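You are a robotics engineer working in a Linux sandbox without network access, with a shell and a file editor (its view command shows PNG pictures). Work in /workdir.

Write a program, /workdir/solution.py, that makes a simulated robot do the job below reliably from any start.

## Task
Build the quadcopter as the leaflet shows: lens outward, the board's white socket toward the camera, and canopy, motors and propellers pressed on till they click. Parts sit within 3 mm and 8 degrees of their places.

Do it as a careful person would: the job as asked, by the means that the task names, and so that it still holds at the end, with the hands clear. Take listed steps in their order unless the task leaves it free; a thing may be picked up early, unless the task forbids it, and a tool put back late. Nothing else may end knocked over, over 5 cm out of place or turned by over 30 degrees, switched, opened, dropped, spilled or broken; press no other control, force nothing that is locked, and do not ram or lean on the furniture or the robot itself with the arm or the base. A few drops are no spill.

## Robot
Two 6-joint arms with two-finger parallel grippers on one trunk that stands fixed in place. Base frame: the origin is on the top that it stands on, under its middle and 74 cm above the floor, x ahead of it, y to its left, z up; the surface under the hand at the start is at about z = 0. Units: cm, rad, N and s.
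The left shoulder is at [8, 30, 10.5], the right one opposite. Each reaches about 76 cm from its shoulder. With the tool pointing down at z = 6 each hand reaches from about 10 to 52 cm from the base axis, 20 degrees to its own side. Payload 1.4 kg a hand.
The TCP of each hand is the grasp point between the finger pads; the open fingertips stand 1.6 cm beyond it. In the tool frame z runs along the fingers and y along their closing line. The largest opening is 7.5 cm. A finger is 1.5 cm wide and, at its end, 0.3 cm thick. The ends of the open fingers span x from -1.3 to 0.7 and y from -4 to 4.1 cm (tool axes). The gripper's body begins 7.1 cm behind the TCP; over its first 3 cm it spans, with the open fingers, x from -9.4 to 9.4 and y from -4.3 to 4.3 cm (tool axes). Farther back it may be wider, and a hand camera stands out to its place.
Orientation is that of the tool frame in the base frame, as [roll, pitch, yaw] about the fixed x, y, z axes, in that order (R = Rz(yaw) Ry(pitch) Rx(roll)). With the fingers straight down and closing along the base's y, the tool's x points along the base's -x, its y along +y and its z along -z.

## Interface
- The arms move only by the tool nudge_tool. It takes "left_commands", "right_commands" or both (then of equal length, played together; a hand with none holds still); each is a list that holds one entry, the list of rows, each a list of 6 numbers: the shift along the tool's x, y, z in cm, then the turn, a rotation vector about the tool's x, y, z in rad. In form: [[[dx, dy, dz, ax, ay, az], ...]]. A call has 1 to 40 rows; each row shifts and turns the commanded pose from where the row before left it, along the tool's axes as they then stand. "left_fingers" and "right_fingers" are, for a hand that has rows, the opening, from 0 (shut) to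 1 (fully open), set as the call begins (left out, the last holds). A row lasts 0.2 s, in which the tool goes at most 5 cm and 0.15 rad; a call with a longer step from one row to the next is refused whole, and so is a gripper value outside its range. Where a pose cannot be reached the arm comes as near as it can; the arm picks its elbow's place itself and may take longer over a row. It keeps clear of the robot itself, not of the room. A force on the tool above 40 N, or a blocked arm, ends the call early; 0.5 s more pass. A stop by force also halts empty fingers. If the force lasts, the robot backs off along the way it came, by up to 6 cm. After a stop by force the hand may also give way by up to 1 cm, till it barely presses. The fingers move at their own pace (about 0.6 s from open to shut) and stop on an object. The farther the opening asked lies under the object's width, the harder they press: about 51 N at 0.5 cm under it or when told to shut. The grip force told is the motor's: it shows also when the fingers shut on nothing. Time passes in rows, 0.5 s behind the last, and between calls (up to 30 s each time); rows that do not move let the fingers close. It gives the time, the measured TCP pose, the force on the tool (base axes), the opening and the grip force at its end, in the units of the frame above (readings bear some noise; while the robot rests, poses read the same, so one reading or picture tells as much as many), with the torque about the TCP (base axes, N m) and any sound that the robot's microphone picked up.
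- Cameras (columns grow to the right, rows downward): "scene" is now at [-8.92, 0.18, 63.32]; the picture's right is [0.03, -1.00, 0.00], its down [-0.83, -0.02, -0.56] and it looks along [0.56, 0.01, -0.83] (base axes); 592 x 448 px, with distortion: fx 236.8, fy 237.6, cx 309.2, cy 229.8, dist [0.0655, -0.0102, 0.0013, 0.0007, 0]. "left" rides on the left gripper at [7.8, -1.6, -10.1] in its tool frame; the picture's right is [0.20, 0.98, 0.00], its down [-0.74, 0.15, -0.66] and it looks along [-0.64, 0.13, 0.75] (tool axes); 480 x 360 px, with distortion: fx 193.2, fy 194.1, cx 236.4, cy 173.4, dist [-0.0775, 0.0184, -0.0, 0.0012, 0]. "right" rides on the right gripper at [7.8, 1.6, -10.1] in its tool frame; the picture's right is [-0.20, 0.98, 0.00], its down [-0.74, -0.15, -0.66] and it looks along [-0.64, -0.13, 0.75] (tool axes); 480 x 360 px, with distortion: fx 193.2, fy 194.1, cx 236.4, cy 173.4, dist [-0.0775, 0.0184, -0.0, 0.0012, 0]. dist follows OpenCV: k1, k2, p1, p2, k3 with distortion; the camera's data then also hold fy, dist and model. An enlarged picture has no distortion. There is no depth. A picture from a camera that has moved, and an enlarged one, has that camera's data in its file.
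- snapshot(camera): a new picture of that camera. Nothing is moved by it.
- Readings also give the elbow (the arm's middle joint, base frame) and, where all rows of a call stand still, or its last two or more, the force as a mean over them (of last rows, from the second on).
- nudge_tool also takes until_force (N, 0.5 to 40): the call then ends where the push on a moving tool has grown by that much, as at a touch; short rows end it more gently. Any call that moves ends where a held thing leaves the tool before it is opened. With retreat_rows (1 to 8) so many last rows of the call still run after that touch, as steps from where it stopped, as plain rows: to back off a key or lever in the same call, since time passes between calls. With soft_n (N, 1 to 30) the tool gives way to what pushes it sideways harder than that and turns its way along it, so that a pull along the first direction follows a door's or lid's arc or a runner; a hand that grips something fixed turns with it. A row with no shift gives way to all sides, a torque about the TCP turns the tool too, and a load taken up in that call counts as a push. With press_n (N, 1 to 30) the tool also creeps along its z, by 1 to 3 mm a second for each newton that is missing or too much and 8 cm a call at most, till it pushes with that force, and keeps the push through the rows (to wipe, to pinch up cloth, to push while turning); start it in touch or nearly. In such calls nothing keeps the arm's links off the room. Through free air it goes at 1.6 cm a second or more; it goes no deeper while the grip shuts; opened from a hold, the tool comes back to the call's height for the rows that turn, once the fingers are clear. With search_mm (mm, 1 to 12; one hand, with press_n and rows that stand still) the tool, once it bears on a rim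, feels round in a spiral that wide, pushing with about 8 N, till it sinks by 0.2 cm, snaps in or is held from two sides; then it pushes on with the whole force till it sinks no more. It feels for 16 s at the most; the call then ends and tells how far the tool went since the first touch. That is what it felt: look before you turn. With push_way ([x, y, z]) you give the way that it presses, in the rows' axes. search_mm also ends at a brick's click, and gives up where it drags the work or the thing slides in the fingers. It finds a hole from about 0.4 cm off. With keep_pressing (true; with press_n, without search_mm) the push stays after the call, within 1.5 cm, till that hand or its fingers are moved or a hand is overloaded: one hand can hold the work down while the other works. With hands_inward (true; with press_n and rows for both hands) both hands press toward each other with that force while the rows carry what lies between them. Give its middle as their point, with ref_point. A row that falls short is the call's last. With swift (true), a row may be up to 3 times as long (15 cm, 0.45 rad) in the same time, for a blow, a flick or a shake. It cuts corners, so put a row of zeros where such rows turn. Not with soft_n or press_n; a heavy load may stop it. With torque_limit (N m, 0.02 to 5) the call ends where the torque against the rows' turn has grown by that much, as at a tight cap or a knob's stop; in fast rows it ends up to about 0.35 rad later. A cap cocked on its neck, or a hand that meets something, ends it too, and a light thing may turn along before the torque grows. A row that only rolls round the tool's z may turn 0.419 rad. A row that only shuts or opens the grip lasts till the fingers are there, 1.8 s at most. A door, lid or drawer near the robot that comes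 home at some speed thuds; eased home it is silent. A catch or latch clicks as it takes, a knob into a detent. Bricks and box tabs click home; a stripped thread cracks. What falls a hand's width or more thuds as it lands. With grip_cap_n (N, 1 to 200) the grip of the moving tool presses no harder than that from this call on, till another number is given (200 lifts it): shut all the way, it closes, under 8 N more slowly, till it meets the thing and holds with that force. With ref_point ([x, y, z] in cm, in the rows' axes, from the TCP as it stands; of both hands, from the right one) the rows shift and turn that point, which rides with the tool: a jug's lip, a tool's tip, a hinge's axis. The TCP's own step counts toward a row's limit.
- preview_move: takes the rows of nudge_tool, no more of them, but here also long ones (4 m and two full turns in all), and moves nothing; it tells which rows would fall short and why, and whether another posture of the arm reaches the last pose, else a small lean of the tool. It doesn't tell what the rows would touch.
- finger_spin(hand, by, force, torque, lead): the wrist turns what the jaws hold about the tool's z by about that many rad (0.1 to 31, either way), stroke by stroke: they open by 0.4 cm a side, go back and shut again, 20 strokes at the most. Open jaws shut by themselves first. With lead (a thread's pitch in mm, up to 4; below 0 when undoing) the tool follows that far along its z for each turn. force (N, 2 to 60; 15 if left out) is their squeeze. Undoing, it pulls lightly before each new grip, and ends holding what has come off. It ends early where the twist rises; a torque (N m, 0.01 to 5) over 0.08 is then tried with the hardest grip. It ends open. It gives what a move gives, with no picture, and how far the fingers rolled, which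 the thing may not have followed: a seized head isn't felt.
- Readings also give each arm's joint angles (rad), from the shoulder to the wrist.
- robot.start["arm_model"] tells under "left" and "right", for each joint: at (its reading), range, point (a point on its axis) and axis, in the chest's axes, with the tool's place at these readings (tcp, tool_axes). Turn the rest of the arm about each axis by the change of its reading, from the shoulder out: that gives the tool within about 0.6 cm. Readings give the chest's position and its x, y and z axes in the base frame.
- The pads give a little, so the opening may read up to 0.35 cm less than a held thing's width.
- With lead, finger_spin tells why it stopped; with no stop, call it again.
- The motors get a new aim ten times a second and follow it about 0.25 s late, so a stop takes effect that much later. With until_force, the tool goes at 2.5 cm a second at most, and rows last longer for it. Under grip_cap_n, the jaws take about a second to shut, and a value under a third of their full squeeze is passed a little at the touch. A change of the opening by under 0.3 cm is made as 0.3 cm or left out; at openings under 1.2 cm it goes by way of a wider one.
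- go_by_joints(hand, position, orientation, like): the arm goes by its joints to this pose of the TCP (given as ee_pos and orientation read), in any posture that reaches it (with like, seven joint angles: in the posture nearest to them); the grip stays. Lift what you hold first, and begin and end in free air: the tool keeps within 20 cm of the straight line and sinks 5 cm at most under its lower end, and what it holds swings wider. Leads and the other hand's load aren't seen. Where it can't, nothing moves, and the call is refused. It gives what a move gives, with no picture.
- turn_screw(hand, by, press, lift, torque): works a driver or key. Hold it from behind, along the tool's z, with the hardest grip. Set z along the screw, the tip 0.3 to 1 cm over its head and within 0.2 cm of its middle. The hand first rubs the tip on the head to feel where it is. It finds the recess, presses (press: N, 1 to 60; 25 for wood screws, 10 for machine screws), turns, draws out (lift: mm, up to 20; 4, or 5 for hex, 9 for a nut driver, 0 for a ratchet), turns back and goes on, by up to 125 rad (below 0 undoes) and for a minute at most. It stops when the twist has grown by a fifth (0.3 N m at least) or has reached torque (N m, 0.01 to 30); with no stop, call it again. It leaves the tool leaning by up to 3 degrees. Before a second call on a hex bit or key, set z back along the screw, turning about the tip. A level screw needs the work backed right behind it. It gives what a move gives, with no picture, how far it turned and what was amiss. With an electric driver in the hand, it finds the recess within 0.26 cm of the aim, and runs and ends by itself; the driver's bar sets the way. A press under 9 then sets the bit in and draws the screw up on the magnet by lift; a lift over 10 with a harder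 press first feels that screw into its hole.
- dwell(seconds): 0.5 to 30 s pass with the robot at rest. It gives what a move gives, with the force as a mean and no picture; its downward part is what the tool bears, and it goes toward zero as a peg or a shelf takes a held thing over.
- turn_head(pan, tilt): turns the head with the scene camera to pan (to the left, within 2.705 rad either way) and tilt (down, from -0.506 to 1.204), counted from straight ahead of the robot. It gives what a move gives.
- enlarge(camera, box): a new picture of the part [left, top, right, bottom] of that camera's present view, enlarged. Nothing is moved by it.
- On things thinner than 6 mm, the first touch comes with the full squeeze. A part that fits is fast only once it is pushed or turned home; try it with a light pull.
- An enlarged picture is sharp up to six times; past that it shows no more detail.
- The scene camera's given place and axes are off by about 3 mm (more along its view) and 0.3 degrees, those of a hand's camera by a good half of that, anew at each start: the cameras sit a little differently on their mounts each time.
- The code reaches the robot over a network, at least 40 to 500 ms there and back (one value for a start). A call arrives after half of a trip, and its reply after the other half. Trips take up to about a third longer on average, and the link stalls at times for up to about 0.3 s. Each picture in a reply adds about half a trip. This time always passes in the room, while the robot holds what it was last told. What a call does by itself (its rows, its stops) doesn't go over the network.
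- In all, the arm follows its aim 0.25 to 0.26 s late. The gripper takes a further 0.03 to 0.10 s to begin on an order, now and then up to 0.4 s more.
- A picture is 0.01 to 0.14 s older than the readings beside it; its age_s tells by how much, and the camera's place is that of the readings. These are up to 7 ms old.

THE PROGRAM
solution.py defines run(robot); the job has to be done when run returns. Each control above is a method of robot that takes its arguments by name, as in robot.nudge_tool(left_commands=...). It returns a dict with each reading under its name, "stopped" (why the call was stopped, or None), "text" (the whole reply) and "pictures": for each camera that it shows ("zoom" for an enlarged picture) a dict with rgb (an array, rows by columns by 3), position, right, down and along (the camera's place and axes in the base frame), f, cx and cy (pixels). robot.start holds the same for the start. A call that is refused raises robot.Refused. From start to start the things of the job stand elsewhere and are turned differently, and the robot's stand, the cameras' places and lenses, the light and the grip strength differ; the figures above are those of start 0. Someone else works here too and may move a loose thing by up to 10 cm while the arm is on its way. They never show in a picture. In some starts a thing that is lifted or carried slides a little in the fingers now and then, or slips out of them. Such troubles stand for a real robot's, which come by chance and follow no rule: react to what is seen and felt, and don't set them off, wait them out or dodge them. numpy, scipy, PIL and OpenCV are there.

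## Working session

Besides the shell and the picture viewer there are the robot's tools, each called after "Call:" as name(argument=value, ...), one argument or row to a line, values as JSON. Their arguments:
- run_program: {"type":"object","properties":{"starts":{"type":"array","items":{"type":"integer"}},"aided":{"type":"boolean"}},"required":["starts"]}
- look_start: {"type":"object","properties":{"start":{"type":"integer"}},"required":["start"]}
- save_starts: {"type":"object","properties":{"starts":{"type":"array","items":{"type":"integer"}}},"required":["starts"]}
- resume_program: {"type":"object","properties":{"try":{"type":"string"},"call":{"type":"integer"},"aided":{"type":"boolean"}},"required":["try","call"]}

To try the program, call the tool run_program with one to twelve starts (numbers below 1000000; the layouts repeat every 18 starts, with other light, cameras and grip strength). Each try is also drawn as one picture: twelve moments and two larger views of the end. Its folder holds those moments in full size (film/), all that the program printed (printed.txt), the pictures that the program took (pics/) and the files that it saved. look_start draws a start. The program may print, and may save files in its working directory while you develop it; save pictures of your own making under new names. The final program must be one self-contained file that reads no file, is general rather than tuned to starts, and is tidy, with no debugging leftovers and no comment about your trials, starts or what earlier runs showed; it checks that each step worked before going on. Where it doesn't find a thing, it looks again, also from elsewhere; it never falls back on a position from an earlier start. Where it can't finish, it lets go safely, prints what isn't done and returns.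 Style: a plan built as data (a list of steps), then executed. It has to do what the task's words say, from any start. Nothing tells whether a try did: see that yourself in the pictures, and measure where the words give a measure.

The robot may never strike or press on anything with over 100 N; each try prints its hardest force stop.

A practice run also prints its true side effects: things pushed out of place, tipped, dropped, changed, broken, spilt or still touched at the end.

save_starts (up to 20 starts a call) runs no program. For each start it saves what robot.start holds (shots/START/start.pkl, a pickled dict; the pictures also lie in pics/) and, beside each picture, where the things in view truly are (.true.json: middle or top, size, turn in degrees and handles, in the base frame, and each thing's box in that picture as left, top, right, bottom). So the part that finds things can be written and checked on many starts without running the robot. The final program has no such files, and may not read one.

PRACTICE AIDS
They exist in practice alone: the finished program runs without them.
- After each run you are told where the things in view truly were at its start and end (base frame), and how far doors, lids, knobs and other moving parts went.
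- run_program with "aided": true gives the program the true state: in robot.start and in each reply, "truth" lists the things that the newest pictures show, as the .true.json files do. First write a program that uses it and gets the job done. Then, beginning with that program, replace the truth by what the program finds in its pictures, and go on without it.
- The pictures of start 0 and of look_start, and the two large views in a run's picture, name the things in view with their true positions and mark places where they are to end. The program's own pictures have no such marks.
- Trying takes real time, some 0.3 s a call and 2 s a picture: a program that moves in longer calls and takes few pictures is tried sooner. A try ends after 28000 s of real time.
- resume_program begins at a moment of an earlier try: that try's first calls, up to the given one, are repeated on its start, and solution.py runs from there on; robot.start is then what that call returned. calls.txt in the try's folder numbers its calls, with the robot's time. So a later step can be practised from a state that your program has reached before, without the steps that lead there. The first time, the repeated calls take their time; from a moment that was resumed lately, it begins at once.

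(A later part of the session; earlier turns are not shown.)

```bash
cd /workdir; cat src/g_bench.py
```

```text
# ---------------------------------------------------------------- what the robot knows of the bench

class Bench:
    """The things on the bench as last seen, and the ways to look at them."""

    def __init__(self, robot, stock):
        self.robot, self.stock = robot, stock
        self.arms = [Arm(robot, side, robot.start["pictures"][side]) for side in SIDES]
        self.lens = robot.start["pictures"]["scene"]
        self.scene_camera = Picture(self.lens).pose
        self.things, self.frame = [], None

    def of_kind(self, kind):
        return [thing for thing in self.things if thing.kind == kind]

    def missing(self):
        return [kind for kind, count in self.stock.items() if len(self.of_kind(kind)) < count]

    def near(self, thing):
        """What may hide a part of a thing."""
        return [other for other in self.things if other is not thing and other.kind in SEEN
                and norm(other.middle - thing.middle) < other.shape.radius + thing.shape.radius + 3]

    def others(self, thing):
        return [other.body for other in self.near(thing)]

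    def put_frame(self, place):
        self.frame.place = place
        for thing in self.things:
            if thing.seat is not None:
                thing.place = place @ thing.seat

    def agreed_way(self, arm, end, pace, then=()):
        """A way through free air to some joints that the robot agrees to: it keeps a margin of its own to its body."""
        tracks = itertools.islice(routes(arm, end, self.things, pace), 4)
        return next((track for track in tracks if arm.would_follow([*track, *then])), None)

    def go(self, arm, end, pace, **options):
        track = self.agreed_way(arm, end, pace) or next(routes(arm, end, self.things, pace), None)
        if not track:
            raise Trouble(f"there is no free way for the {arm.side} arm")
        arm.follow(track, **options)

    def park(self, arm):
        if np.abs(arm.joints - PARKED).max() > 0.1:
            self.go(arm, PARKED, 4.5)

    def make_way_for(self, arm):
        self.park(self.arms[arm is self.arms[0]])

    def can_reach(self, arm, tool):
        """Tells whether the robot would come down to a pose."""
        self.make_way_for(arm)
        above = raised(tool, HOVER)
        if self.agreed_way(arm, arm.joints_for(above), 4.5, arm.line(above, raised(tool, -0.3), 1.5)):
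            return True
        arm.declined.append(tool)
        return False

    def travel(self, arm, tool, **options):
        self.make_way_for(arm)
        self.go(arm, arm.joints_for(tool), 3.0 if arm.load else 4.5, **options)
        if arm.load:
            arm.load.place = arm.tool @ arm.grip

    def hover_over(self, arm, point, height, roll, lean):
        """Takes an open hand high over a point, or as near to that as it gets."""
        self.make_way_for(arm)
        azimuth, hand = np.arctan2(*(point[:2] - shoulder(arm.sign)[:2])[::-1]), hand_points(arm.sign, 7.5)
        for inward, rise, twist in itertools.product((0, 4, 8), (0, 5, 10), (0, 0.7, -0.7)):
            turn = down(azimuth + roll + twist) @ rot_y(lean)
            view = lifted(arm, arm.joints_for(pose(point + 3 * turn[:, 0] + height * UP, turn)), height + rise, inward)
            if min(clearance(apply(arm.tool_at(view), hand), self.things, 2) - 1.5, body_gap(arm.sign, view, hand, 1)) > 0:
                if track := self.agreed_way(arm, view, 4.5):
                    return arm.follow(track, opening=7.5)
        raise Trouble(f"there is no room for the {arm.side} hand to look")

    # the whole bench

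    def scene_view(self, boxes):
        return stitched([self.robot.enlarge(camera="scene", box=part)["pictures"]["zoom"] for part in boxes])

    def overview(self):
        corners = raw_pixels(self.lens, self.scene_camera, [(x, y, 0) for x in (-4, 27, 58) for y in (-52, 0, 52)])
        return balanced(self.scene_view(tile_boxes(self.lens, corners, 4)))

    def frame_view(self):
        return balanced(self.scene_view([zoom_box(self.lens, self.scene_camera, self.frame.middle, 28)]))

    @staticmethod
    def hand_overview(arm):
        boxes = tile_boxes(arm.lens, [(3, 3), np.array(arm.lens["rgb"].shape[1::-1]) - 3], 2)
        return balanced(stitched([arm.enlarged(part) for part in boxes]), [arm.fingers])

    def note_frame(self, picture, rise=0.02):
        """Looks for the frame, with what is built into it, in a picture. Tells whether it is there."""
        riders = [(thing.shape, thing.seat) for thing in self.things if thing.seat is not None]
        known = [thing for thing in self.things if thing is not self.frame and thing.seat is None]
        for sighting in sightings_of(picture, "frame", 1, known, riders, rise):
            if not self.frame:
                self.frame = Thing("frame", sighting.pose)
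                self.things.append(self.frame)
            shift, turn = sighting.pose[:2, 3] - self.frame.place[:2, 3], yaw_of(inv(self.frame.place) @ sighting.pose)
            mistaken = norm(shift) < 0.7 and abs(wrap(turn - PI)) < 0.04  # its two ends are much alike
            self.put_frame(sighting.pose @ pose(turn=rot_z(PI * mistaken)))
            return True
        return False

    def note_parts(self, picture, rise=0.02):
        for kind in sorted(self.missing(), key=lambda k: LOOKS[k].paint == "grey"):  # other parts have grey on them too
            count = self.stock[kind] - len(self.of_kind(kind))
            for sighting in sightings_of(picture, kind, count, self.things, (), rise):
                part = Thing(kind, sighting.pose)
                part.place = grounded(part, part.place, self.things)
                self.things.append(part)

    def note_furniture(self, picture):
        if not self.of_kind("leaflet") and (leaflet := leaflet_in(picture)) is not None:
            self.things.append(Thing("leaflet", leaflet))
        known = [thing for thing in self.things if thing.kind != "plank"]
        for plank in sightings_of(picture, "plank", 1, known):
            self.things = known + [Thing("plank", plank.pose)]
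        if not self.frame and not self.of_kind("rest"):
            for board in sightings_of(picture, "board", 1, self.things):
                if (rest := rest_under(picture, board.pose)) is not None:
                    self.things.append(Thing("rest", rest))

    def look_over(self):
        """Finds anew, with the scene camera, all that is not built in."""
        for arm in self.arms:
            self.park(arm)
        picture = self.overview()
        self.things = [t for t in self.things if t.seat is not None or t.kind not in ("fence", *KINDS)]
        self.note_furniture(picture)
        seen = self.note_frame(picture)
        self.note_parts(picture)
        self.things.append(Thing("fence", pose(), fence(self.things)))
        log('survey', picture, self.things)
        if not seen and not any(self.note_frame(view, 0.5) for view in self.tour()):
            raise Trouble("the frame is not to be seen")

    def tour(self):
        """Pictures of the bench from the hands' cameras, beginning with what the arms hide from the scene camera."""
        for (x, y), arm, roll in itertools.product(((22, 30), (22, 8), (40, 10), (38, 34)), self.arms, (1.2, -1.2)):
            try:
                self.hover_over(arm, np.array([x, arm.sign * y, 0.0]), 15, roll, 0)
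            except Trouble:
                continue
            yield self.hand_overview(arm)

    def look_for_missing(self):
        views = self.tour()
        while self.missing() and (view := next(views, None)):
            self.note_parts(view, 0.3)
            log('survey', view, self.things)

    # single things

    def find(self, arm, thing, span, doubt):
        """Fits a thing that lies within span of where it is thought to be."""
        others, shape = self.others(thing), thing.shape
        wide = arm.look(thing.middle, 2 * (shape.radius + span))
        start, _ = slide_onto(wide, shape, thing.place, span, others)
        fit = fit_edges([wide], shape, start, doubt, others, (18, 9, 4), thing.place)
        log('find', thing.kind, fit, thing.place, wide, shape, others)
        if fit.match < 0.55 or fit.seen < 30:
            raise Trouble(f"the {thing.kind} is not where it was")
        return fit.pose

    def find_frame(self, arm):
        self.put_frame(self.find(arm, self.frame, 1.5, np.array([1, 1, 0.4, 0.02, 0.02, 0.05])))

    def recognise(self, arm, part):
        """Finds out afresh how a loose part under a hand lies."""
        floor = part.place[2, 3] - laid(part.shape, levelled(part.place[:3, :3]), 0, 0)[2, 3]
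        best = Sighting(0.4, None)
        for span in (0.8, 3.0):
            picture = arm.look(part.middle, 2 * (part.shape.radius + span) + 2.4)
            sighting = Patch(picture, part.kind, picture.project(part.middle), self.near(part), (), floor, span).best(0.3)
            log('recognise', part.kind, Fit(part.place if sighting.pose is None else sighting.pose, sighting.score, 0, 0), part.place, picture, part.shape, self.others(part))
            if sighting.score > best.score + 0.1 * (best.pose is not None):
                best = sighting
            if best.score > 0.5:
                break
        if best.pose is None:
            raise Trouble(f"the {part.kind} is not where it was")
        return min(twins(part.kind, best.pose), key=lambda twin: norm(step_between(part.place, twin)[3:]))

    def inspect(self, part):
        arm = self.arms[int(part.middle[1] < 0)]
        self.hover_over(arm, part.middle, 7, 0, 0)
        part.place = grounded(part, self.recognise(arm, part), self.near(part))

    def refit(self, picture, thing, doubt, reaches=(12, 6, 3)):
        others = self.others(thing)
        fit = fit_edges([picture], thing.shape, thing.place, doubt, others, reaches)
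        log('refit', thing.kind, fit, thing.place, picture, thing.shape, others)
        if fit.match < 0.4 or fit.seen < 30:
            raise Trouble(f"the {thing.kind} is not where it should be")
        return fit.pose

    def touch_up(self, picture, thing, doubt):
        """A better pose for a thing that has just been seen well, or else the old one."""
        others = self.others(thing)
        start, _ = slide_onto(picture, thing.shape, thing.place, 0.5, others)
        fit = fit_edges([picture], thing.shape, start, doubt, others, (10, 5, 3), thing.place)
        log('touch', thing.kind, fit, thing.place, picture, thing.shape, others)
        if fit.match < 0.25:
            raise Trouble(f"the {thing.kind} is no longer where it was")
        return fit.pose if fit.match > 0.4 and norm(fit.pose[:3, 3] - thing.place[:3, 3]) < 0.7 else thing.place

    # the arms' errors

    @staticmethod
    def find_mount(arm):
        """Learns how a hand's camera sits from its picture of the fingers."""
        picture, shape = arm.look(apply(arm.tool, (0, 0, -0.5)), 9), finger_shape(round(arm.width, 2), "black", 6)
        picture.hidden = []
        fit = fit_edges([picture], shape, arm.tool, np.array([0.2] * 3 + [0.003] * 3))
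        log('fingers', arm.side, fit, arm.tool, picture, shape, [])
        if fit.match > 0.3:
            arm.mount = inv(fit.pose) @ picture.pose

    def calibrate(self, side):
        """Learns the errors of an arm's readings from three views of the frame, which has to stay put meanwhile."""
        arm, true = self.arms[list(SIDES).index(side)], self.frame.place
        arm.errors, arm.doubt, arm.mount = np.zeros(9), FIRST_DOUBT.copy(), MOUNTS[side]
        for k, view in enumerate(((13, 0, 0), (9, 1.1, 0.15), (9, -1.1, -0.15))):
            self.hover_over(arm, true[:3, 3], *view)
            if k == 0:
                self.find_mount(arm)
            seen = self.find(arm, self.frame, 4.5 if k == 0 else 2.5, np.array([3, 3, 2, 0.08, 0.08, 0.1]))
            arm.learn(seen, true, [0.12, 0.12, 0.08, 0.005, 0.005, 0.008])
            log('errors', np.degrees(arm.errors[:6]), arm.errors[6:])
        self.park(arm)
        now = self.refit(self.frame_view(), self.frame, np.array([1, 1, 0.02, 0.001, 0.001, 0.1]), (8, 4, 3))
        moved = step_between(true, now)
        if norm(moved[:2]) > 0.25 or abs(moved[5]) > 0.025:
            raise Trouble("the frame has been moved")
```

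```bash
cd /workdir; cat src/h_hands.py
```

```text
# ---------------------------------------------------------------- taking, setting down and building in

TOUCH, STIFFNESS = 3.5, 25  # N that tell a touch, and N for each cm that a hand is told to go beyond it


def doubt_in_hand(tool, place, spreads):
    """The covariance of a held part's pose, from its spreads along the tool's axes and about the pads."""
    carry = np.kron(np.eye(2), tool[:3, :3])
    carry[:3, 3:] = np.cross(tool[:3, :3].T, place[:3, 3] - apply(tool, PAD)).T
    return carry @ np.diag(np.square(spreads)) @ carry.T


def is_holding(arm):
    return bool(arm.load) and arm.width > arm.held_width - 0.3


class Aims:
    """The odds of where a mouth lies, round where it is seen."""

    def __init__(self):
        ticks = np.linspace(-0.24, 0.24, 33)
        self.spots = mesh(ticks, ticks)
        self.odds = 1 / (1 + (self.spots ** 2).sum(-1) / 0.07 ** 2) ** 2

    def after_miss(self, landed):
        self.odds *= 1 - 0.8 * np.exp(-(np.linalg.norm(self.spots - landed, axis=-1) / 0.055) ** 4)
        return self.spots.reshape(-1, 2)[cv2.GaussianBlur(self.odds, (0, 0), 3).argmax()]


class Hands(Bench):
    """What the two arms can do with the things on the bench."""

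    # the part in the hand

    @staticmethod
    def look_at_load(arm):
        return arm.look(apply(arm.tool @ arm.grip, arm.load.shape.middle), 2 * arm.load.shape.radius + 1.2)

    def fit_load(self, arm, picture, spreads, search=False):
        """Fits the held part. With search, it is also looked for where it may have slid or swung to."""
        part, tool = arm.load, arm.tool
        if not is_holding(arm):
            raise Trouble(f"the {part.kind} slipped out of the fingers")
        part.place, others = tool @ arm.grip, self.others(part)
        doubt = doubt_in_hand(tool, part.place, spreads)
        fit = fit_edges([picture], part.shape, part.place, doubt, others, (12, 6, 3))
        if search:
            seen = fit.seen + 1
            for swing in (0, -0.15, 0.15, -0.35, 0.35):
                start = tool @ pose(PAD, rot_y(swing)) @ pose(-PAD) @ arm.grip
                start, _ = slide_onto(picture, part.shape, start, 0.8, others)
                other = fit_edges([picture], part.shape, start, doubt * 4, others, (18, 9, 4, 3), part.place)
                fit = other if other.match * min(other.seen / seen, 1) > fit.match + 0.03 + 0.15 * abs(swing) else fit
        log('search' if search else 'load', part.kind, fit, part.place, picture, part.shape, others)
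        return fit

    def slide_of_load(self, arm, picture, search=False):
        """How far the held part has slid in a picture, and its fit."""
        part, fit = arm.load, self.fit_load(arm, picture, [0.1, 0.03, 0.1, 0.01, 0.1, 0.01], search)
        before, after = (picture.project(apply(t, part.shape.outer)) for t in (part.place, fit.pose))
        slide = np.linalg.norm(after - before, axis=1).mean() / picture.scale(part.middle)
        log('slide', slide)
        return slide, fit

    def check_load(self, arm, picture=None):
        """Makes sure that the part is still held, and notes it if it has slid."""
        if picture:
            slide, fit = self.slide_of_load(arm, picture)
            if slide < 0.05 and fit.match > 0.4:
                return
        picture = self.look_at_load(arm)
        slide, fit = self.slide_of_load(arm, picture)
        if slide > 0.1 or fit.match < 0.45:
            slide, fit = self.slide_of_load(arm, picture, search=True)
        if fit.match < 0.25 and fit.seen > 60:
            raise Trouble(f"the {arm.load.kind} has shifted in the fingers")
        if slide > 0.03 and fit.match > 0.35 and fit.seen > 60:
            arm.load.place, arm.grip = fit.pose, inv(arm.tool) @ fit.pose

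    # taking and setting down

    def has_room(self, arm, tool, width, gap, part):
        things = [thing for thing in self.things if thing is not part]
        log('room', room(arm.joints_for(tool)), crowding_cost(arm, tool, width, gap, things, 0.5, -0.05))
        return room(arm.joints_for(tool)) > -0.01 and crowding_cost(arm, tool, width, gap, things, 0.5, -0.05) < np.inf

    def reach_for(self, move, part):
        """Hovers over a part and looks at it. Tells whether it lies as the move was planned for."""
        arm, grasp, part.place = move.arm, move.grasp, move.start
        arm.open(grasp.width + 1.6)
        self.travel(arm, raised(part.place @ grasp.tool, HOVER))
        seen = self.recognise(arm, part)
        part.place = grounded(part, seen, self.near(part))
        if (norm(step_between(move.start, seen)[3:]) > 0.2
                or not self.has_room(arm, part.place @ grasp.tool, grasp.width, GAP_TO_TAKE, part)):
            return False
        tips = hand_points(arm.sign, round(arm.width, 1))
        tips, others = tips[tips[:, 2] > 0] + (0, 0, 0.5), [thing for thing in self.things if thing is not part]
        if min(distance_to(apply(place @ grasp.tool, tips), others, 1) for place in (move.start, part.place)) < 0.7:
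            arm.open(grasp.width + 2 * GAP_TO_TAKE)
        part.place = seen
        return True

    def sweep(self, move, part):
        """Turns a propeller where it lies, by pushing a blade round with the shut fingers."""
        arm = move.arm
        arm.open(0)
        arm.glide(part.place @ move.grasp.tool)
        part.place = part.place @ inv(move.start) @ move.end
        arm.glide(part.place @ move.grasp.tool, 0.5)
        arm.rise(HOVER)
        part.place = grounded(part, self.recognise(arm, part), self.near(part))

    def close_on(self, arm, part, grasp):
        """Brings the fingers round a part, by sight, and shuts them."""
        slant = 0.1 if part.kind in PROPELLERS or part.place[2, 3] > 1.6 else 0.015
        free = arm.force[2]
        for height in (0.9, 0, 0, 0, 0):
            arm.glide(raised(part.place @ grasp.tool, height))
            if arm.force[2] - free > 14:
                arm.rise(1.2)
                if arm.width < grasp.width + 0.8:
                    raise Trouble(f"a finger came down on something beside the {part.kind}")
                arm.open(grasp.width + 0.6)
            picture = arm.look(part.middle, 2 * part.shape.radius + 1.2)
            part.place = self.touch_up(picture, part, np.array([0.2, 0.2, 0.15, slant, slant, 0.05]))
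            miss = step_between(arm.tool, part.place @ grasp.tool)
            log('miss', miss[:3], np.degrees(miss[3:]))
            if norm(miss[:2]) < 0.2 and abs(miss[2]) < 0.12:
                break
        arm.shut(GRIP)
        if abs(arm.width - grasp.width + 0.1) > 0.3:
            raise Trouble(f"the fingers did not close on the {part.kind}")

    def take(self, move, part):
        arm, grasp = move.arm, move.grasp
        self.close_on(arm, part, grasp)
        arm.load, arm.grip, arm.held_width, arm.source = part, inv(arm.tool) @ part.place, arm.width, arm.tool
        arm.grip[1, 3] -= apply(arm.grip, apply(grasp.tool, PAD))[1]
        arm.rise(HOVER)
        picture, spreads = self.look_at_load(arm), [0.1, 0.1, 0.1, 0.015, 0.03, 0.05]
        fit = self.fit_load(arm, picture, spreads)
        if fit.match < 0.45 or norm(fit.pose[:3, 3] - part.place[:3, 3]) > 0.15:
            fit = self.fit_load(arm, picture, spreads, search=True)
        if fit.match < 0.35:
            raise Trouble(f"the {part.kind} is not held as it should be")
        arm.grip = inv(arm.tool) @ fit.pose
        log('grip', step_between(inv(grasp.tool), arm.grip))

    @staticmethod
    def let_go(arm):
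        arm.open(arm.width + 2 * GAP_TO_LEAVE + 0.1)
        arm.load = None
        if abs(arm.tool[2, 1]) > 0.5:  # one finger lies under the part
            arm.glide(arm.tool @ pose((0, 0, -2.5)), 0.4)
        arm.rise(HOVER)

    @staticmethod
    def push(arm, force, rows=8):
        arm.send([STILL] * rows, press_n=force, push_way=[float(v) for v in -arm.tool[2, :3]])

    def land(self, arm, end, rest):
        """Feels the way down with the held part, and leaves it there."""
        part = arm.load
        arm.glide(raised(grounded(part, end, self.things) @ inv(arm.grip), 0.6), until_force=12)
        self.push(arm, 2)
        log('landed', step_between(end, arm.tool @ arm.grip))
        self.let_go(arm)
        part.place = rest

    def set_down(self, move):
        arm, part = move.arm, move.arm.load
        self.travel(arm, raised(move.end @ inv(arm.grip), HOVER))
        self.check_load(arm)
        self.land(arm, move.end, move.rest)
        part.place = grounded(part, self.recognise(arm, part), self.near(part))

    def put_away(self, arm):
        """Lays the held part on a free spot, or else back. As the frame may have been moved, it is looked for first."""
        part = arm.load
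        hanging = arm.tool[2, 3] - apply(arm.tool @ arm.grip, part.shape.outer)[:, 2].min()
        arm.follow(arm.arc(arm.joints, lifted(arm, arm.joints, hanging + 7.5, 0), 1.0))
        part.place = arm.tool @ arm.grip
        if not self.note_frame(self.hand_overview(arm), 0.3):
            self.note_frame(self.overview())
        planner = Planner([], part, self.frame.place, self.things)
        moves = itertools.takewhile(bool, (planner.put_away(arm) for _ in range(6)))
        end = next((move.end for move in moves if self.can_reach(arm, move.end @ inv(arm.grip))), arm.source @ arm.grip)
        self.travel(arm, raised(end @ inv(arm.grip), HOVER))
        self.land(arm, end, end)

    def free_hands(self):
        for arm in self.arms:
            if is_holding(arm):
                self.put_away(arm)
            elif arm.load or arm.tool[2, 3] < 8:
                with suppress(Trouble):
                    self.let_go(arm)

    # building in

    def see_load(self, arm, seat):
        """The held part's pose in the frame, as the hand's camera sees the two now."""
        arm.load.place = arm.tool @ arm.grip
        picture = arm.look(apply(self.frame.place, seat[:3, 3] * 0.75), 12)
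        self.put_frame(self.refit(picture, self.frame, np.array([0.3, 0.3, 0.1, 0.004, 0.004, 0.03])))
        self.check_load(arm, picture)
        place = inv(self.frame.place) @ arm.tool @ arm.grip
        log('miss', step_between(seat, place)[:3], np.degrees(step_between(seat, place)[3:]), 'F', arm.force)
        return place

    def hold_over(self, arm, seat, height):
        arm.come_down(raised(self.frame.place @ seat, height) @ inv(arm.grip), 0.9)

    def line_up(self, arm, seat, height, allowed):
        for _ in range(3):
            self.hold_over(arm, seat, height)
            if norm(step_between(seat, self.see_load(arm, seat))[:2]) < allowed:
                break

    @staticmethod
    def sink(arm, floor, free):
        """Goes down till the load bears on something or is as low as floor; free is the force read in free air."""
        for _ in range(int(((arm.tool @ arm.grip)[2, 3] - floor) / 0.2) + 3):
            if arm.force[2] - free > TOUCH or (arm.tool @ arm.grip)[2, 3] < floor:
                break
            arm.rise(-0.2)

    def enter(self, arm, seat):
        """Gets the part into its seat. Each touch on the rim tells its true height and one place where the mouth isn't."""
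        part, kind = arm.load, KINDS[arm.load.kind]
        self.line_up(arm, seat, kind.clear, 0.3)
        self.line_up(arm, seat, kind.mouth + 0.35, 0.15)
        free, aims, aim, height = arm.force[2], Aims(), seat, kind.mouth - 0.2
        for _ in range(14):
            self.hold_over(arm, aim, height)
            self.sink(arm, (self.frame.place @ aim)[2, 3] - 0.2, free)
            place = self.see_load(arm, seat)
            top = (place[2, 3] - seat[2, 3]) + np.abs(place[2, :2]) @ kind.foot
            log('ENTER', part.kind, top)
            if top < (kind.mouth + kind.proud) / 2:
                return free
            sight = place[:3, 3] - apply(inv(self.frame.place) @ arm.tool, arm.mount[:3, 3])
            seeming = pose(sight / sight[2] * np.clip(top - kind.mouth, -0.25, 0.25)) @ seat
            aim = pose((*aims.after_miss(place[:2, 3] - seeming[:2, 3]), 0)) @ seeming
            height = kind.mouth + np.clip((arm.force[2] - free - TOUCH) / STIFFNESS, 0, 0.3)
            log('blocked at', place[:2, 3] - seeming[:2, 3], 'next', aim[:2, 3] - seeming[:2, 3])
        raise Trouble(f"the {part.kind} does not go in")

    def click(self, arm):
        """Presses ever harder till the part is heard to click."""
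        start = arm.tool
        for force in (12, 20, 30):
            if "snap" in arm.heard:
                break
            if force > 0.7 * GRIP:  # the fingers would slide down the part
                arm.shut(FULL_GRIP)
            self.push(arm, force)
            if "snap" not in arm.heard and norm((arm.tool - start)[:2, 3]) > 0.3 + force / 50:
                raise Trouble(f"the {arm.load.kind} slides off its seat")
        self.push(arm, 1)
        if "snap" not in arm.heard:
            arm.send(arm.rows_through(arm.line(arm.tool, raised(arm.tool, -2), 0.15)), until_force=36)
            self.push(arm, 1)
        if "snap" not in arm.heard:
            raise Trouble(f"the {arm.load.kind} does not click")

    def check_seated(self, arm, part):
        """Looks at a part that has been let go in its seat, and notes just where it sits."""
        self.find_frame(arm)
        picture = arm.look(part.middle, 2 * part.shape.radius + 1.5)
        miss = step_between(part.place, self.refit(picture, part, np.array([0.2] * 3 + [0.1] * 3), (16, 8, 4)))
        log('SEATED', part.kind, miss[:3], np.degrees(miss[3:]))
        if norm(miss[:2]) > 0.25 or abs(miss[2]) > 0.25 or norm(miss[3:5]) > 0.06 or abs(miss[5]) > 0.1:
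            raise Trouble(f"the {part.kind} does not sit right")
        part.place = self.refit(picture, part, np.array([0.1, 0.1, 0.005, 0.001, 0.001, 0.03]))
        part.seat = inv(self.frame.place) @ part.place

    def build_in(self, move):
        arm, part, seat = move.arm, move.arm.load, inv(self.frame.place) @ move.end
        clicks = KINDS[part.kind].proud > 0
        self.travel(arm, raised(move.end @ inv(arm.grip), HOVER))
        self.check_load(arm)
        self.find_frame(arm)
        if not self.has_room(arm, self.frame.place @ seat @ inv(arm.grip), arm.width, 0.2, part):
            raise Trouble(f"the {part.kind} does not go in as it is held")
        arm.heard = ""
        free = self.enter(arm, seat)
        if clicks:
            self.click(arm)
        else:
            arm.rise(np.clip((arm.force[2] - free) / STIFFNESS, 0, 0.3))
        part.seat, arm.load = seat, None
        self.put_frame(self.frame.place)
        self.let_go(arm)
        try:
            self.check_seated(arm, part)
        except Trouble:
            if not clicks:  # what has clicked is home, and would not come off again without the frame
                part.seat = None
                raise
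```

```bash
cd /workdir; cat src/i_job.py
```

```text
# ---------------------------------------------------------------- the job

Step = namedtuple("Step", "name action arguments")
ATTEMPTS = 8


class Job(Hands):
    """The kinds of step that the plan is made of."""

    def __init__(self, robot, stock):
        super().__init__(robot, stock)
        self.failed = []  # the moves of the present step that did not come off

    def built_in(self, kind, place):
        return [part for part in self.of_kind(kind) if part.seat is not None and norm(part.seat[:2, 3] - place[:2]) < 1]

    def next_move(self, kind, seat):
        loose = [part for part in self.of_kind(kind) if part.seat is None]
        loose.sort(key=lambda p: (not is_upright(p.place), norm(p.middle - seat[:3, 3])))
        for look_closer, part in itertools.product((False, True), loose):
            if look_closer:
                self.inspect(part)
            for _ in range(20):
                if not (move := Planner(self.arms, part, seat, self.things, self.failed).next_move()):
                    break
                log('MOVE', move.arm.side, move.rest is not None, np.degrees(lean_of(move.start @ move.grasp.tool)), np.degrees(lean_of(move.end @ move.grasp.tool)), move.cost, move.grasp.width)
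                if all(self.can_reach(move.arm, place @ move.grasp.tool) for place in (move.start, move.end)):
                    return part, move
        raise Trouble(f"no {kind} is within reach" if loose else f"no {kind} is to be seen")

    def build(self, kind, place, base=None):
        """Builds a part in at a place in the frame, or squarely on the base part that sits there."""
        place, yaw = np.array(place, float), 0.0
        for part in self.built_in(base, place):
            place[:2], yaw = part.seat[:2, 3], 0 if base == "motor" else yaw_of(part.seat)
        for _ in range(12):
            if self.built_in(kind, place):
                return
            part, move = self.next_move(kind, self.frame.place @ pose(place, rot_z(yaw)))
            self.failed.append(move)
            if not self.reach_for(move, part):
                continue
            if not move.grasp.width:
                self.sweep(move, part)
                continue
            self.take(move, part)
            if move.rest is None:
                self.build_in(move)
            else:
                self.set_down(move)
            self.failed.pop()
        if not self.built_in(kind, place):
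            raise Trouble(f"no way was found to get the {kind} to its place")

    def check_all(self):
        """With the hands clear: the quadcopter is there, with the parts that hold the others down in their places."""
        for arm in self.arms:
            self.park(arm)
        if not self.note_frame(self.overview()):
            raise Trouble("the quadcopter is not to be seen")
        picture = self.frame_view()
        log('survey', picture, self.things)
        for kind in ("canopy", *PROPELLERS):
            for part in self.of_kind(kind):
                self.refit(picture, part, np.array([0.2, 0.2, 0.02, 0.01, 0.01, 0.1]), (10, 5, 3))

    def start_afresh(self):
        self.free_hands()
        self.look_over()
        if all(arm.errors.any() for arm in self.arms):
            self.look_for_missing()

    def see_through(self, step):
        """Does a step, starting afresh after each trouble. Tells whether it got done."""
        self.failed = []
        for arm in self.arms:
            arm.declined = []
        for attempt in range(ATTEMPTS):
            try:
                if attempt:
                    self.start_afresh()
                step.action(self, *step.arguments)
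                return True
            except (Trouble, self.robot.Refused, ValueError, LookupError, cv2.error) as trouble:
                print(f"{step.name}: {trouble}")
                log('Trouble', trouble, '' if isinstance(trouble, Trouble) else __import__('traceback').format_exc())
        return False

    def give_up(self):
        for tidy in (self.free_hands, *(partial(self.park, arm) for arm in self.arms)):
            try:
                tidy()
            except Trouble as trouble:
                print(f"while clearing away: {trouble}")


# The corners of the frame as seen with its nose ahead, and the colour of the propeller on each.
ROTORS = [("front right", -CUP, -CUP, "orange"), ("front left", CUP, -CUP, "blue"),
          ("rear left", CUP, CUP, "orange"), ("rear right", -CUP, CUP, "blue")]
PLAN = [
    Step("look over the bench", Job.look_over, ()),
    *(Step(f"calibrate the {side} arm", Job.calibrate, (side,)) for side in SIDES),
    Step("look for hidden parts", Job.look_for_missing, ()),
    Step("battery into its tray", Job.build, ("battery", (0, 0, DECK))),
    Step("board onto the posts, socket to the nose", Job.build, ("board", (0, 0, 3.43))),
    Step("canopy over the board", Job.build, ("canopy", (0, 0, 3.2), "board")),
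    Step("camera into its pocket, lens outward", Job.build, ("camera", (0, POCKET, DECK))),
    *(Step(f"{name} motor", Job.build, ("motor", (x, y, 1.6))) for name, x, y, _ in ROTORS),
    *(Step(f"{name} propeller", Job.build, (colour, (x, y, 3.8), "motor")) for name, x, y, colour in ROTORS),
    Step("check the whole, hands clear", Job.check_all, ())]


def run(robot):
    job = Job(robot, Counter(step.arguments[0] for step in PLAN if step.action is Job.build))
    for index, step in enumerate(PLAN):
        log('=====', step.name, job)
        if not job.see_through(step):
            job.give_up()
            print("Not done:", "; ".join(step.name for step in PLAN[index:]))
            return
    print("The quadcopter is built.")
```

```bash
cd /workdir; cat src/a_geometry.py src/d_arms.py
```

```text
import itertools
from collections import Counter, namedtuple
from contextlib import suppress
from functools import lru_cache, partial

import cv2
import numpy as np
from scipy.spatial import ConvexHull
from scipy.spatial.distance import cdist
from scipy.spatial.transform import Rotation

# ---------------------------------------------------------------- poses (cm, rad)

PI = np.pi
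UP = np.array([0.0, 0.0, 1.0])


def rot_x(a):
    c, s = np.cos(a), np.sin(a)
    return np.array([[1, 0, 0], [0, c, -s], [0, s, c]])


def rot_y(a):
    c, s = np.cos(a), np.sin(a)
    return np.array([[c, 0, s], [0, 1, 0], [-s, 0, c]])


def rot_z(a):
    c, s = np.cos(a), np.sin(a)
    return np.array([[c, -s, 0], [s, c, 0], [0, 0, 1]])


def rot(vector):
    return cv2.Rodrigues(np.asarray(vector, float))[0]


def rotvec(matrix):
    return Rotation.from_matrix(matrix).as_rotvec()


def pose(place=(0, 0, 0), turn=None):
    result = np.eye(4)
    result[:3, 3] = place
    if turn is not None:
        result[:3, :3] = turn
    return result


def inv(t):
    return pose(-t[:3, :3].T @ t[:3, 3], t[:3, :3].T)


def apply(t, points):
    return np.asarray(points, float) @ t[:3, :3].T + t[:3, 3]


def norm(vector):
    return float(np.linalg.norm(vector))


def unit(vectors):
    return vectors / np.maximum(np.linalg.norm(vectors, axis=-1, keepdims=True), 1e-9)


def wrap(angle, period=2 * PI):
    return (angle + period / 2) % period - period / 2


def raised(t, height):
    return pose((0, 0, height)) @ t


def stepped(t, step):
    """Shifts a pose by step[:3] and turns it about its own origin by step[3:], both in the outer axes."""
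    return pose(t[:3, 3] + step[:3], rot(step[3:]) @ t[:3, :3])


def step_between(a, b):
    return np.r_[b[:3, 3] - a[:3, 3], rotvec(b[:3, :3] @ a[:3, :3].T)]


def turn_onto(a, b):
    """The least rotation that takes direction a to direction b."""
    axis = np.cross(a, b)
    if norm(axis) < 1e-9:
        return np.eye(3) if np.dot(a, b) > 0 else rot(PI * unit(np.cross(a, np.roll(a, 1) + 0.1)))
    return rot(unit(axis) * np.arctan2(norm(axis), np.dot(a, b)))


def yaw_of(t):
    return float(np.arctan2(t[1, 0], t[0, 0]))


def tilt_of(t):
    return float(np.arccos(np.clip(t[2, 2], -1, 1)))


# ---------------------------------------------------------------- shapes

class Solid:
    """A convex piece of one paint. Only the outline of a smooth piece makes edges in a picture."""

    def __init__(self, points, paint, smooth=False, faint=False):
        points = np.asarray(points, float)
        hull = ConvexHull(points)
        self.paint, self.faint = paint, faint
        self.corners = points[hull.vertices]
        self.planes = hull.equations[np.unique(hull.equations.round(4) + 0.0, axis=0, return_index=True)[1]]
        ends, faces = [], []
        for i, (triangle, neighbours) in enumerate(zip(hull.simplices, hull.neighbors)):
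            for k, j in enumerate(neighbours):
                if j > i and hull.equations[i, :3] @ hull.equations[j, :3] < 0.9999:
                    ends.append(points[np.delete(triangle, k)])
                    faces.append(hull.equations[[i, j], :3])
        self.ends, self.faces = np.array(ends), np.array(faces)
        self.sharp = ((self.faces[:, 0] * self.faces[:, 1]).sum(1) < 0.9) & (not smooth)


class Shape:
    """A rigid thing made of solids."""

    def __init__(self, solids):
        self.solids = solids
        self.paints = np.array([s.paint for s in solids])
        self.faint = np.array([s.faint for s in solids])
        self.corners = np.vstack([s.corners for s in solids])
        self.outer = self.corners[ConvexHull(self.corners).vertices]
        self.middle = (self.corners.min(0) + self.corners.max(0)) / 2
        self.radius = float(np.linalg.norm(self.corners - self.middle, axis=1).max())
        self.balls = np.array([[*s.corners.mean(0), np.linalg.norm(s.corners - s.corners.mean(0), axis=1).max()]
                               for s in solids])
        self.ends = np.vstack([s.ends for s in solids])
        self.faces = np.vstack([s.faces for s in solids])
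        self.sharp = np.concatenate([s.sharp for s in solids])
        self.owner = np.concatenate([np.full(len(s.ends), i) for i, s in enumerate(solids)])

    def cast(self, origin, rays):
        """For unit rays from one origin: the distance to the first solid hit, its index and its normal there."""
        depth, which, normal = np.full(len(rays), np.inf), np.full(len(rays), -1), np.zeros((len(rays), 3))
        offsets = self.balls[:, :3] - origin
        passes = (offsets ** 2).sum(1) - (rays @ offsets.T) ** 2 < self.balls[:, 3] ** 2
        for i in np.flatnonzero(passes.any(0)):
            rows, planes = np.flatnonzero(passes[:, i]), self.solids[i].planes
            slope = rays[rows] @ planes[:, :3].T
            slope[np.abs(slope) < 1e-9] = 1e-9
            cross = -(planes[:, :3] @ origin + planes[:, 3]) / slope
            entries = np.where(slope < 0, cross, -np.inf)
            near, far = entries.max(1), np.where(slope > 0, cross, np.inf).min(1)
            hit = (near < far) & (near > 0) & (near < depth[rows])
            depth[rows[hit]], which[rows[hit]] = near[hit], i
            normal[rows[hit]] = planes[entries[hit].argmax(1), :3]
        return depth, which, normal

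    def distance(self, points, enough):
        """How near the nearest of some points comes to the shape (negative inside it), if nearer than enough."""
        near = cdist(self.balls[:, :3], points) < self.balls[:, 3:] + enough
        for i in np.flatnonzero(near.any(1)):
            planes = self.solids[i].planes
            enough = min(enough, (planes[:, :3] @ points[near[i]].T + planes[:, 3:]).max(0).min())
        return float(enough)


def box(xs, ys, zs, rounding=0.0):
    corners = np.array(list(itertools.product(sorted(xs), sorted(ys), sorted(zs))), float)
    if not rounding:
        return corners
    octant = unit(np.array([p for p in itertools.product(range(4), repeat=3) if sum(p) == 3], float))
    signs = np.sign(corners - corners.mean(0))
    return np.vstack([c + s * rounding * (octant - 1) for c, s in zip(corners, signs)])


def lathe(profile, x=0.0, y=0.0, sides=28):
    """Points of a body turned about an upright axis; the profile lists (radius, height)."""
    angles = np.arange(sides) * 2 * PI / sides
    ring = np.c_[np.cos(angles), np.sin(angles)] * (1 + (PI / sides) ** 2 / 3)
    return np.vstack([np.c_[ring * radius + (x, y), np.full(sides, z)] for radius, z in profile])


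def both(half):
    return -half, half
# ---------------------------------------------------------------- the arms

class Trouble(Exception):
    """A step did not go as it should."""


SIDES = {"left": 1, "right": -1}
LOWEST = np.array([-2.58, -1.536, 0.45, -1.536, 0.035, -2.059])
HIGHEST = np.array([2.58, 2.059, 3.054, 1.536, 3.107, 2.059])
UPPER_ARM, FOREARM, WRIST = np.array([0, 0, 26.4]), np.array([24.5, 0, 6.0]), np.array([7.4, 0, 0])
HAND, HAND_AXES = np.array([4.4, 0, 16.63]), rot_y(PI / 2)
MOUNTS = {"left": pose((7.78, -1.6, -10.11), rot((-0.5992, -0.4879, 1.3039))),
          "right": pose((7.78, 1.6, -10.11), rot((-0.5135, -0.633, 1.69)))}
SLACK = np.array([0.011, 0.008, 0.01, 0.02, 0.02, 0.03])  # more than the play and the sticking of each joint
PARKED = np.array([0, -0.55, 1.5, 1.35, PI / 2, 0])  # folded high, out of the scene camera's way
STILL = [0.0] * 6
GRIP, FULL_GRIP = 35, 200  # N
FIRST_DOUBT = np.diag(np.square([0.04] * 6 + [0.4, 0.4, 0.1]))


def down(yaw):
    """Fingers straight down, the hand's camera on the side opposite to yaw."""
    return rot_z(yaw) @ np.diag([-1.0, 1, -1])


def shoulder(sign):
    return np.array([6, 30 * sign, 10.5])


def forward(sign, joints):
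    turn = rot_z(-sign * joints[0])
    place = shoulder(sign) + 2 * turn[:, 0]
    for angle, link in ((joints[1], UPPER_ARM), (joints[2] - PI / 2, FOREARM), (joints[3], WRIST)):
        turn = turn @ rot_y(angle)
        place = place + turn @ link
    turn = turn @ rot_z(sign * (joints[4] - PI / 2)) @ rot_x(-sign * joints[5]) @ HAND_AXES
    return pose(place + turn @ HAND, turn)


def inverse(sign, tool):
    """The joints for a tool pose, elbow up. Out of reach, the elbow comes out straight and so beyond its limit."""
    wrist = tool[:3, 3] - tool[:3, :3] @ HAND - shoulder(sign)
    yaw = np.arctan2(wrist[1], wrist[0])
    hand = rot_z(-yaw) @ tool[:3, :3] @ HAND_AXES.T
    swing, pitch = np.arcsin(np.clip(hand[1, 0], -1, 1)), wrap(np.arctan2(-hand[2, 0], hand[0, 0]) - PI / 2) + PI / 2
    rest = rot_z(-swing) @ rot_y(-pitch) @ hand
    out, up = np.hypot(wrist[0], wrist[1]) - 2 - WRIST[0] * np.cos(pitch), wrist[2] + WRIST[0] * np.sin(pitch)
    upper, fore = UPPER_ARM[2], np.hypot(FOREARM[0], FOREARM[2])
    bend = np.arccos(np.clip((out ** 2 + up ** 2 - upper ** 2 - fore ** 2) / (2 * upper * fore), -1, 1))
    lift = np.arctan2(out, up) - np.arctan2(fore * np.sin(bend), upper + fore * np.cos(bend))
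    elbow = bend + np.arctan2(FOREARM[2], FOREARM[0])
    return np.array([-sign * yaw, lift, elbow, pitch - lift - elbow + PI / 2, sign * swing + PI / 2,
                     -sign * np.arctan2(rest[2, 1], rest[1, 1])])


def room(joints):
    """How far the joints are from their nearest limit."""
    return float(min((joints - LOWEST).min(), (HIGHEST - joints).min()))


def body_gap(sign, joints, points, enough):
    """How near points that ride with the tool come to the robot's body or the same upper arm, if nearer than enough."""
    cloud, turn = apply(forward(sign, joints), points), rot_z(-sign * joints[0])
    local = apply(inv(pose(shoulder(sign) + 2 * turn[:, 0], turn @ rot_y(joints[1]))), cloud)
    local[:, 2] -= np.clip(local[:, 2], 0, UPPER_ARM[2])
    return KEEP_OUT.distance(cloud, min(np.linalg.norm(local, axis=1).min() - 4.6, enough))


def raw_pixels(lens, camera, points):
    """Where points show in a camera's own, distorted view."""
    local = apply(inv(camera), points)
    flat = local[..., :2] / np.maximum(local[..., 2:], 1.0)
    square = np.minimum((flat ** 2).sum(-1, keepdims=True), 3.0)
    return flat * (1 + lens["dist"][0] * square + lens["dist"][1] * square ** 2) * lens["f"] + (lens["cx"], lens["cy"])


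def zoom_box(lens, camera, point, field):
    """The part of a camera's view, at most six times smaller than all of it, that spans field cm round a point."""
    whole = np.array(lens["rgb"].shape[1::-1])
    size = whole * np.clip(field * lens["f"] / max(apply(inv(camera), point)[2], 1.0) / whole[1], 1 / 6, 1)
    corner = np.clip(raw_pixels(lens, camera, point) - size / 2, 0, whole - size)
    return [int(round(v)) for v in (*corner, *(corner + size))]


def tile_boxes(lens, corners, zoom):
    """Parts of a camera's view, zoom times smaller than all of it, that together cover some pixels."""
    whole = np.array(lens["rgb"].shape[1::-1])
    size = whole // zoom
    first, last = np.clip(np.min(corners, 0), 0, whole - size), np.clip(np.max(corners, 0), size, whole)
    counts = np.maximum(np.ceil((last - first - 6) / (size - 6)), 1).astype(int)
    xs, ys = (np.linspace(*row).astype(int) for row in zip(first, last - size, counts))
    return [[int(v) for v in (x, y, x + size[0], y + size[1])] for y in ys for x in xs]


def white_balance(lens, mount):
    """The gains that make the open fingers grey in a picture of a hand's camera."""
    spots = raw_pixels(lens, mount, [solid.corners.mean(0) for solid in finger_shape(7.5).solids if solid.corners[0, 2] < 1])
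    grey = np.median(sample(cv2.blur(np.float32(lens["rgb"]), (5, 5)), spots[None])[0], axis=0)
    gains = np.array([1.03, 1, 0.96]) / (grey + 5)
    return np.clip(gains / gains.mean(), 0.75, 1.3)


class Arm:
    """One arm. Its poses are true ones: the errors of its joint readings are learnt from what its camera sees."""

    def __init__(self, robot, side, lens):
        self.robot, self.side, self.sign, self.lens = robot, side, SIDES[side], lens
        self.reply, self.mount, self.gains = robot.start, MOUNTS[side], white_balance(lens, MOUNTS[side])
        self.errors, self.doubt = np.zeros(9), FIRST_DOUBT.copy()  # of the six joints, and of the shoulder's place
        self.load, self.grip, self.held_width = None, None, 0  # the part that it holds, its pose in the tool, its width
        self.source = None  # where the tool stood when it took the part
        self.heard, self.declined = "", []  # sounds, and poses that the robot will not go to

    @property
    def width(self):
        return float(self.reply[self.side + "_width"])

    @property
    def force(self):
        return np.array(self.reply[self.side + "_wrist_force"], float)

    @property
    def joints(self):
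        turn = Rotation.from_euler("xyz", self.reply[self.side + "_orientation"]).as_matrix()
        return inverse(self.sign, pose(self.reply[self.side + "_ee_pos"], turn))

    @property
    def tool(self):
        return self.tool_at(self.joints)

    def tool_at(self, joints, errors=None):
        errors = self.errors if errors is None else errors
        return pose(errors[6:]) @ forward(self.sign, joints + errors[:6])

    def joints_for(self, tool):
        return inverse(self.sign, pose(-self.errors[6:]) @ tool) - self.errors[:6]

    def learn(self, seen, true, noise):
        """Corrects the errors, given where a thing was seen just now and where it truly is."""
        joints, in_hand = self.joints, inv(self.tool) @ seen
        self.doubt[:6, :6] += np.eye(6) * 0.001 ** 2
        errors = self.errors
        for _ in range(2):
            here = self.tool_at(joints, errors) @ in_hand
            slope = np.array([step_between(here, self.tool_at(joints, errors + 1e-4 * unit_step) @ in_hand)
                              for unit_step in np.eye(9)]).T / 1e-4
            gain = self.doubt @ slope.T @ np.linalg.inv(slope @ self.doubt @ slope.T + np.diag(np.square(noise)))
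            errors = self.errors + gain @ (step_between(here, true) + slope @ (errors - self.errors))
        self.errors, self.doubt = errors, self.doubt - gain @ slope @ self.doubt

    @property
    def fingers(self):
        return finger_shape(round(self.width, 2)), self.tool

    def enlarged(self, part_of_view):
        reply = self.robot.enlarge(camera=self.side, box=part_of_view)
        self.heard += str(reply.get("heard", ""))
        right, lower, along, position = (self.tool @ self.mount)[:3].T
        zoom = reply["pictures"]["zoom"]
        return dict(zoom, rgb=np.minimum(zoom["rgb"] * self.gains, 255), right=right, down=lower, along=along, position=position)

    def look(self, point, field):
        return Picture(self.enlarged(zoom_box(self.lens, self.tool @ self.mount, point, field)), hidden=[self.fingers])

    def send(self, rows, opening=None, **options):
        if opening is not None:
            options[self.side + "_fingers"] = float(np.clip(opening / 7.5, 0, 1))
        try:
            self.reply = self.robot.nudge_tool(**{self.side + "_commands": [rows]}, **options)
        except self.robot.Refused as refusal:
            raise Trouble(f"a move was refused: {refusal}") from refusal
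        self.heard += str(self.reply.get("heard", ""))
        return self.reply["stopped"]

    def rows_through(self, track):
        rows, here = [], forward(self.sign, self.joints)
        for joints in track:
            there = forward(self.sign, joints)
            step = inv(here) @ there
            rows.append([float(v) for v in (*step[:3, 3], *rotvec(step[:3, :3]))])
            here = there
        return rows

    def follow(self, track, **options):
        rows = self.rows_through(track)
        for first in range(0, len(rows), 40):
            if stopped := self.send(rows[first:first + 40], **options):
                raise Trouble(f"the {self.side} arm was stopped: {stopped}")
            miss = step_between(self.tool, self.tool_at(track[first:first + 40][-1]))
            if any("out of reach" in key for key in self.reply) and norm(miss * (1, 1, 1, 10, 10, 10)) > 1:
                self.declined.append(self.tool_at(track[-1]))
                raise Trouble(f"the {self.side} arm fell short")

    def would_follow(self, track):
        """Asks the robot whether it would go all along a track."""
        rows = self.rows_through(track[::-(len(track) // 40 + 1)][::-1])
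        return "fall short" not in self.robot.preview_move(**{self.side + "_commands": [rows]})["text"]

    def line(self, start, goal, pace):
        """Joints along a straight way between two poses."""
        step = step_between(start, goal)
        count = int(max(norm(step[:3]) / pace, norm(step[3:]) / 0.1)) + 1
        track = [self.joints_for(stepped(start, step * k / count)) for k in range(1, count + 1)]
        if min(room(joints) for joints in track) < -0.15:
            raise Trouble(f"the {self.side} arm cannot reach that far")
        return track

    def arc(self, start, goal, pace):
        """Joints along an even turn of all joints."""
        marks = [forward(self.sign, joints) for joints in np.linspace(start, goal, 7)]
        steps = [step_between(a, b) for a, b in zip(marks, marks[1:])]
        count = int(6 * max(max(norm(s[:3]) / pace, norm(s[3:]) / 0.13) for s in steps)) + 1
        return list(np.linspace(start, goal, count + 1)[1:])

    def glide(self, goal, pace=1.5, **options):
        self.follow(self.line(self.tool, goal, pace), **options)

    def rise(self, height, pace=1.5, **options):
        self.glide(raised(self.tool, height), pace, **options)

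    def come_down(self, goal, height):
        """Comes to a pose from above with each joint always from the same side, so that it stops repeatably."""
        top = raised(goal, height)
        above = self.joints_for(top)
        swing = self.joints_for(goal) - above
        side = np.where(np.abs(swing) > 0.1 * SLACK, np.sign(swing), 1)
        aside = above - side * np.maximum(SLACK - np.abs(swing), 0)
        start = self.tool
        lifted = raised(start, max(top[2, 3] - start[2, 3], 0))
        self.follow(self.line(start, lifted, 1.5) + self.arc(self.joints_for(lifted), aside, 1.5) + [aside, above]
                    + self.line(top, goal, 0.31))

    def open(self, opening):
        self.send([STILL] * 2, opening, grip_cap_n=FULL_GRIP)

    def shut(self, force):
        self.send([STILL] * 5, 0, grip_cap_n=force)
```

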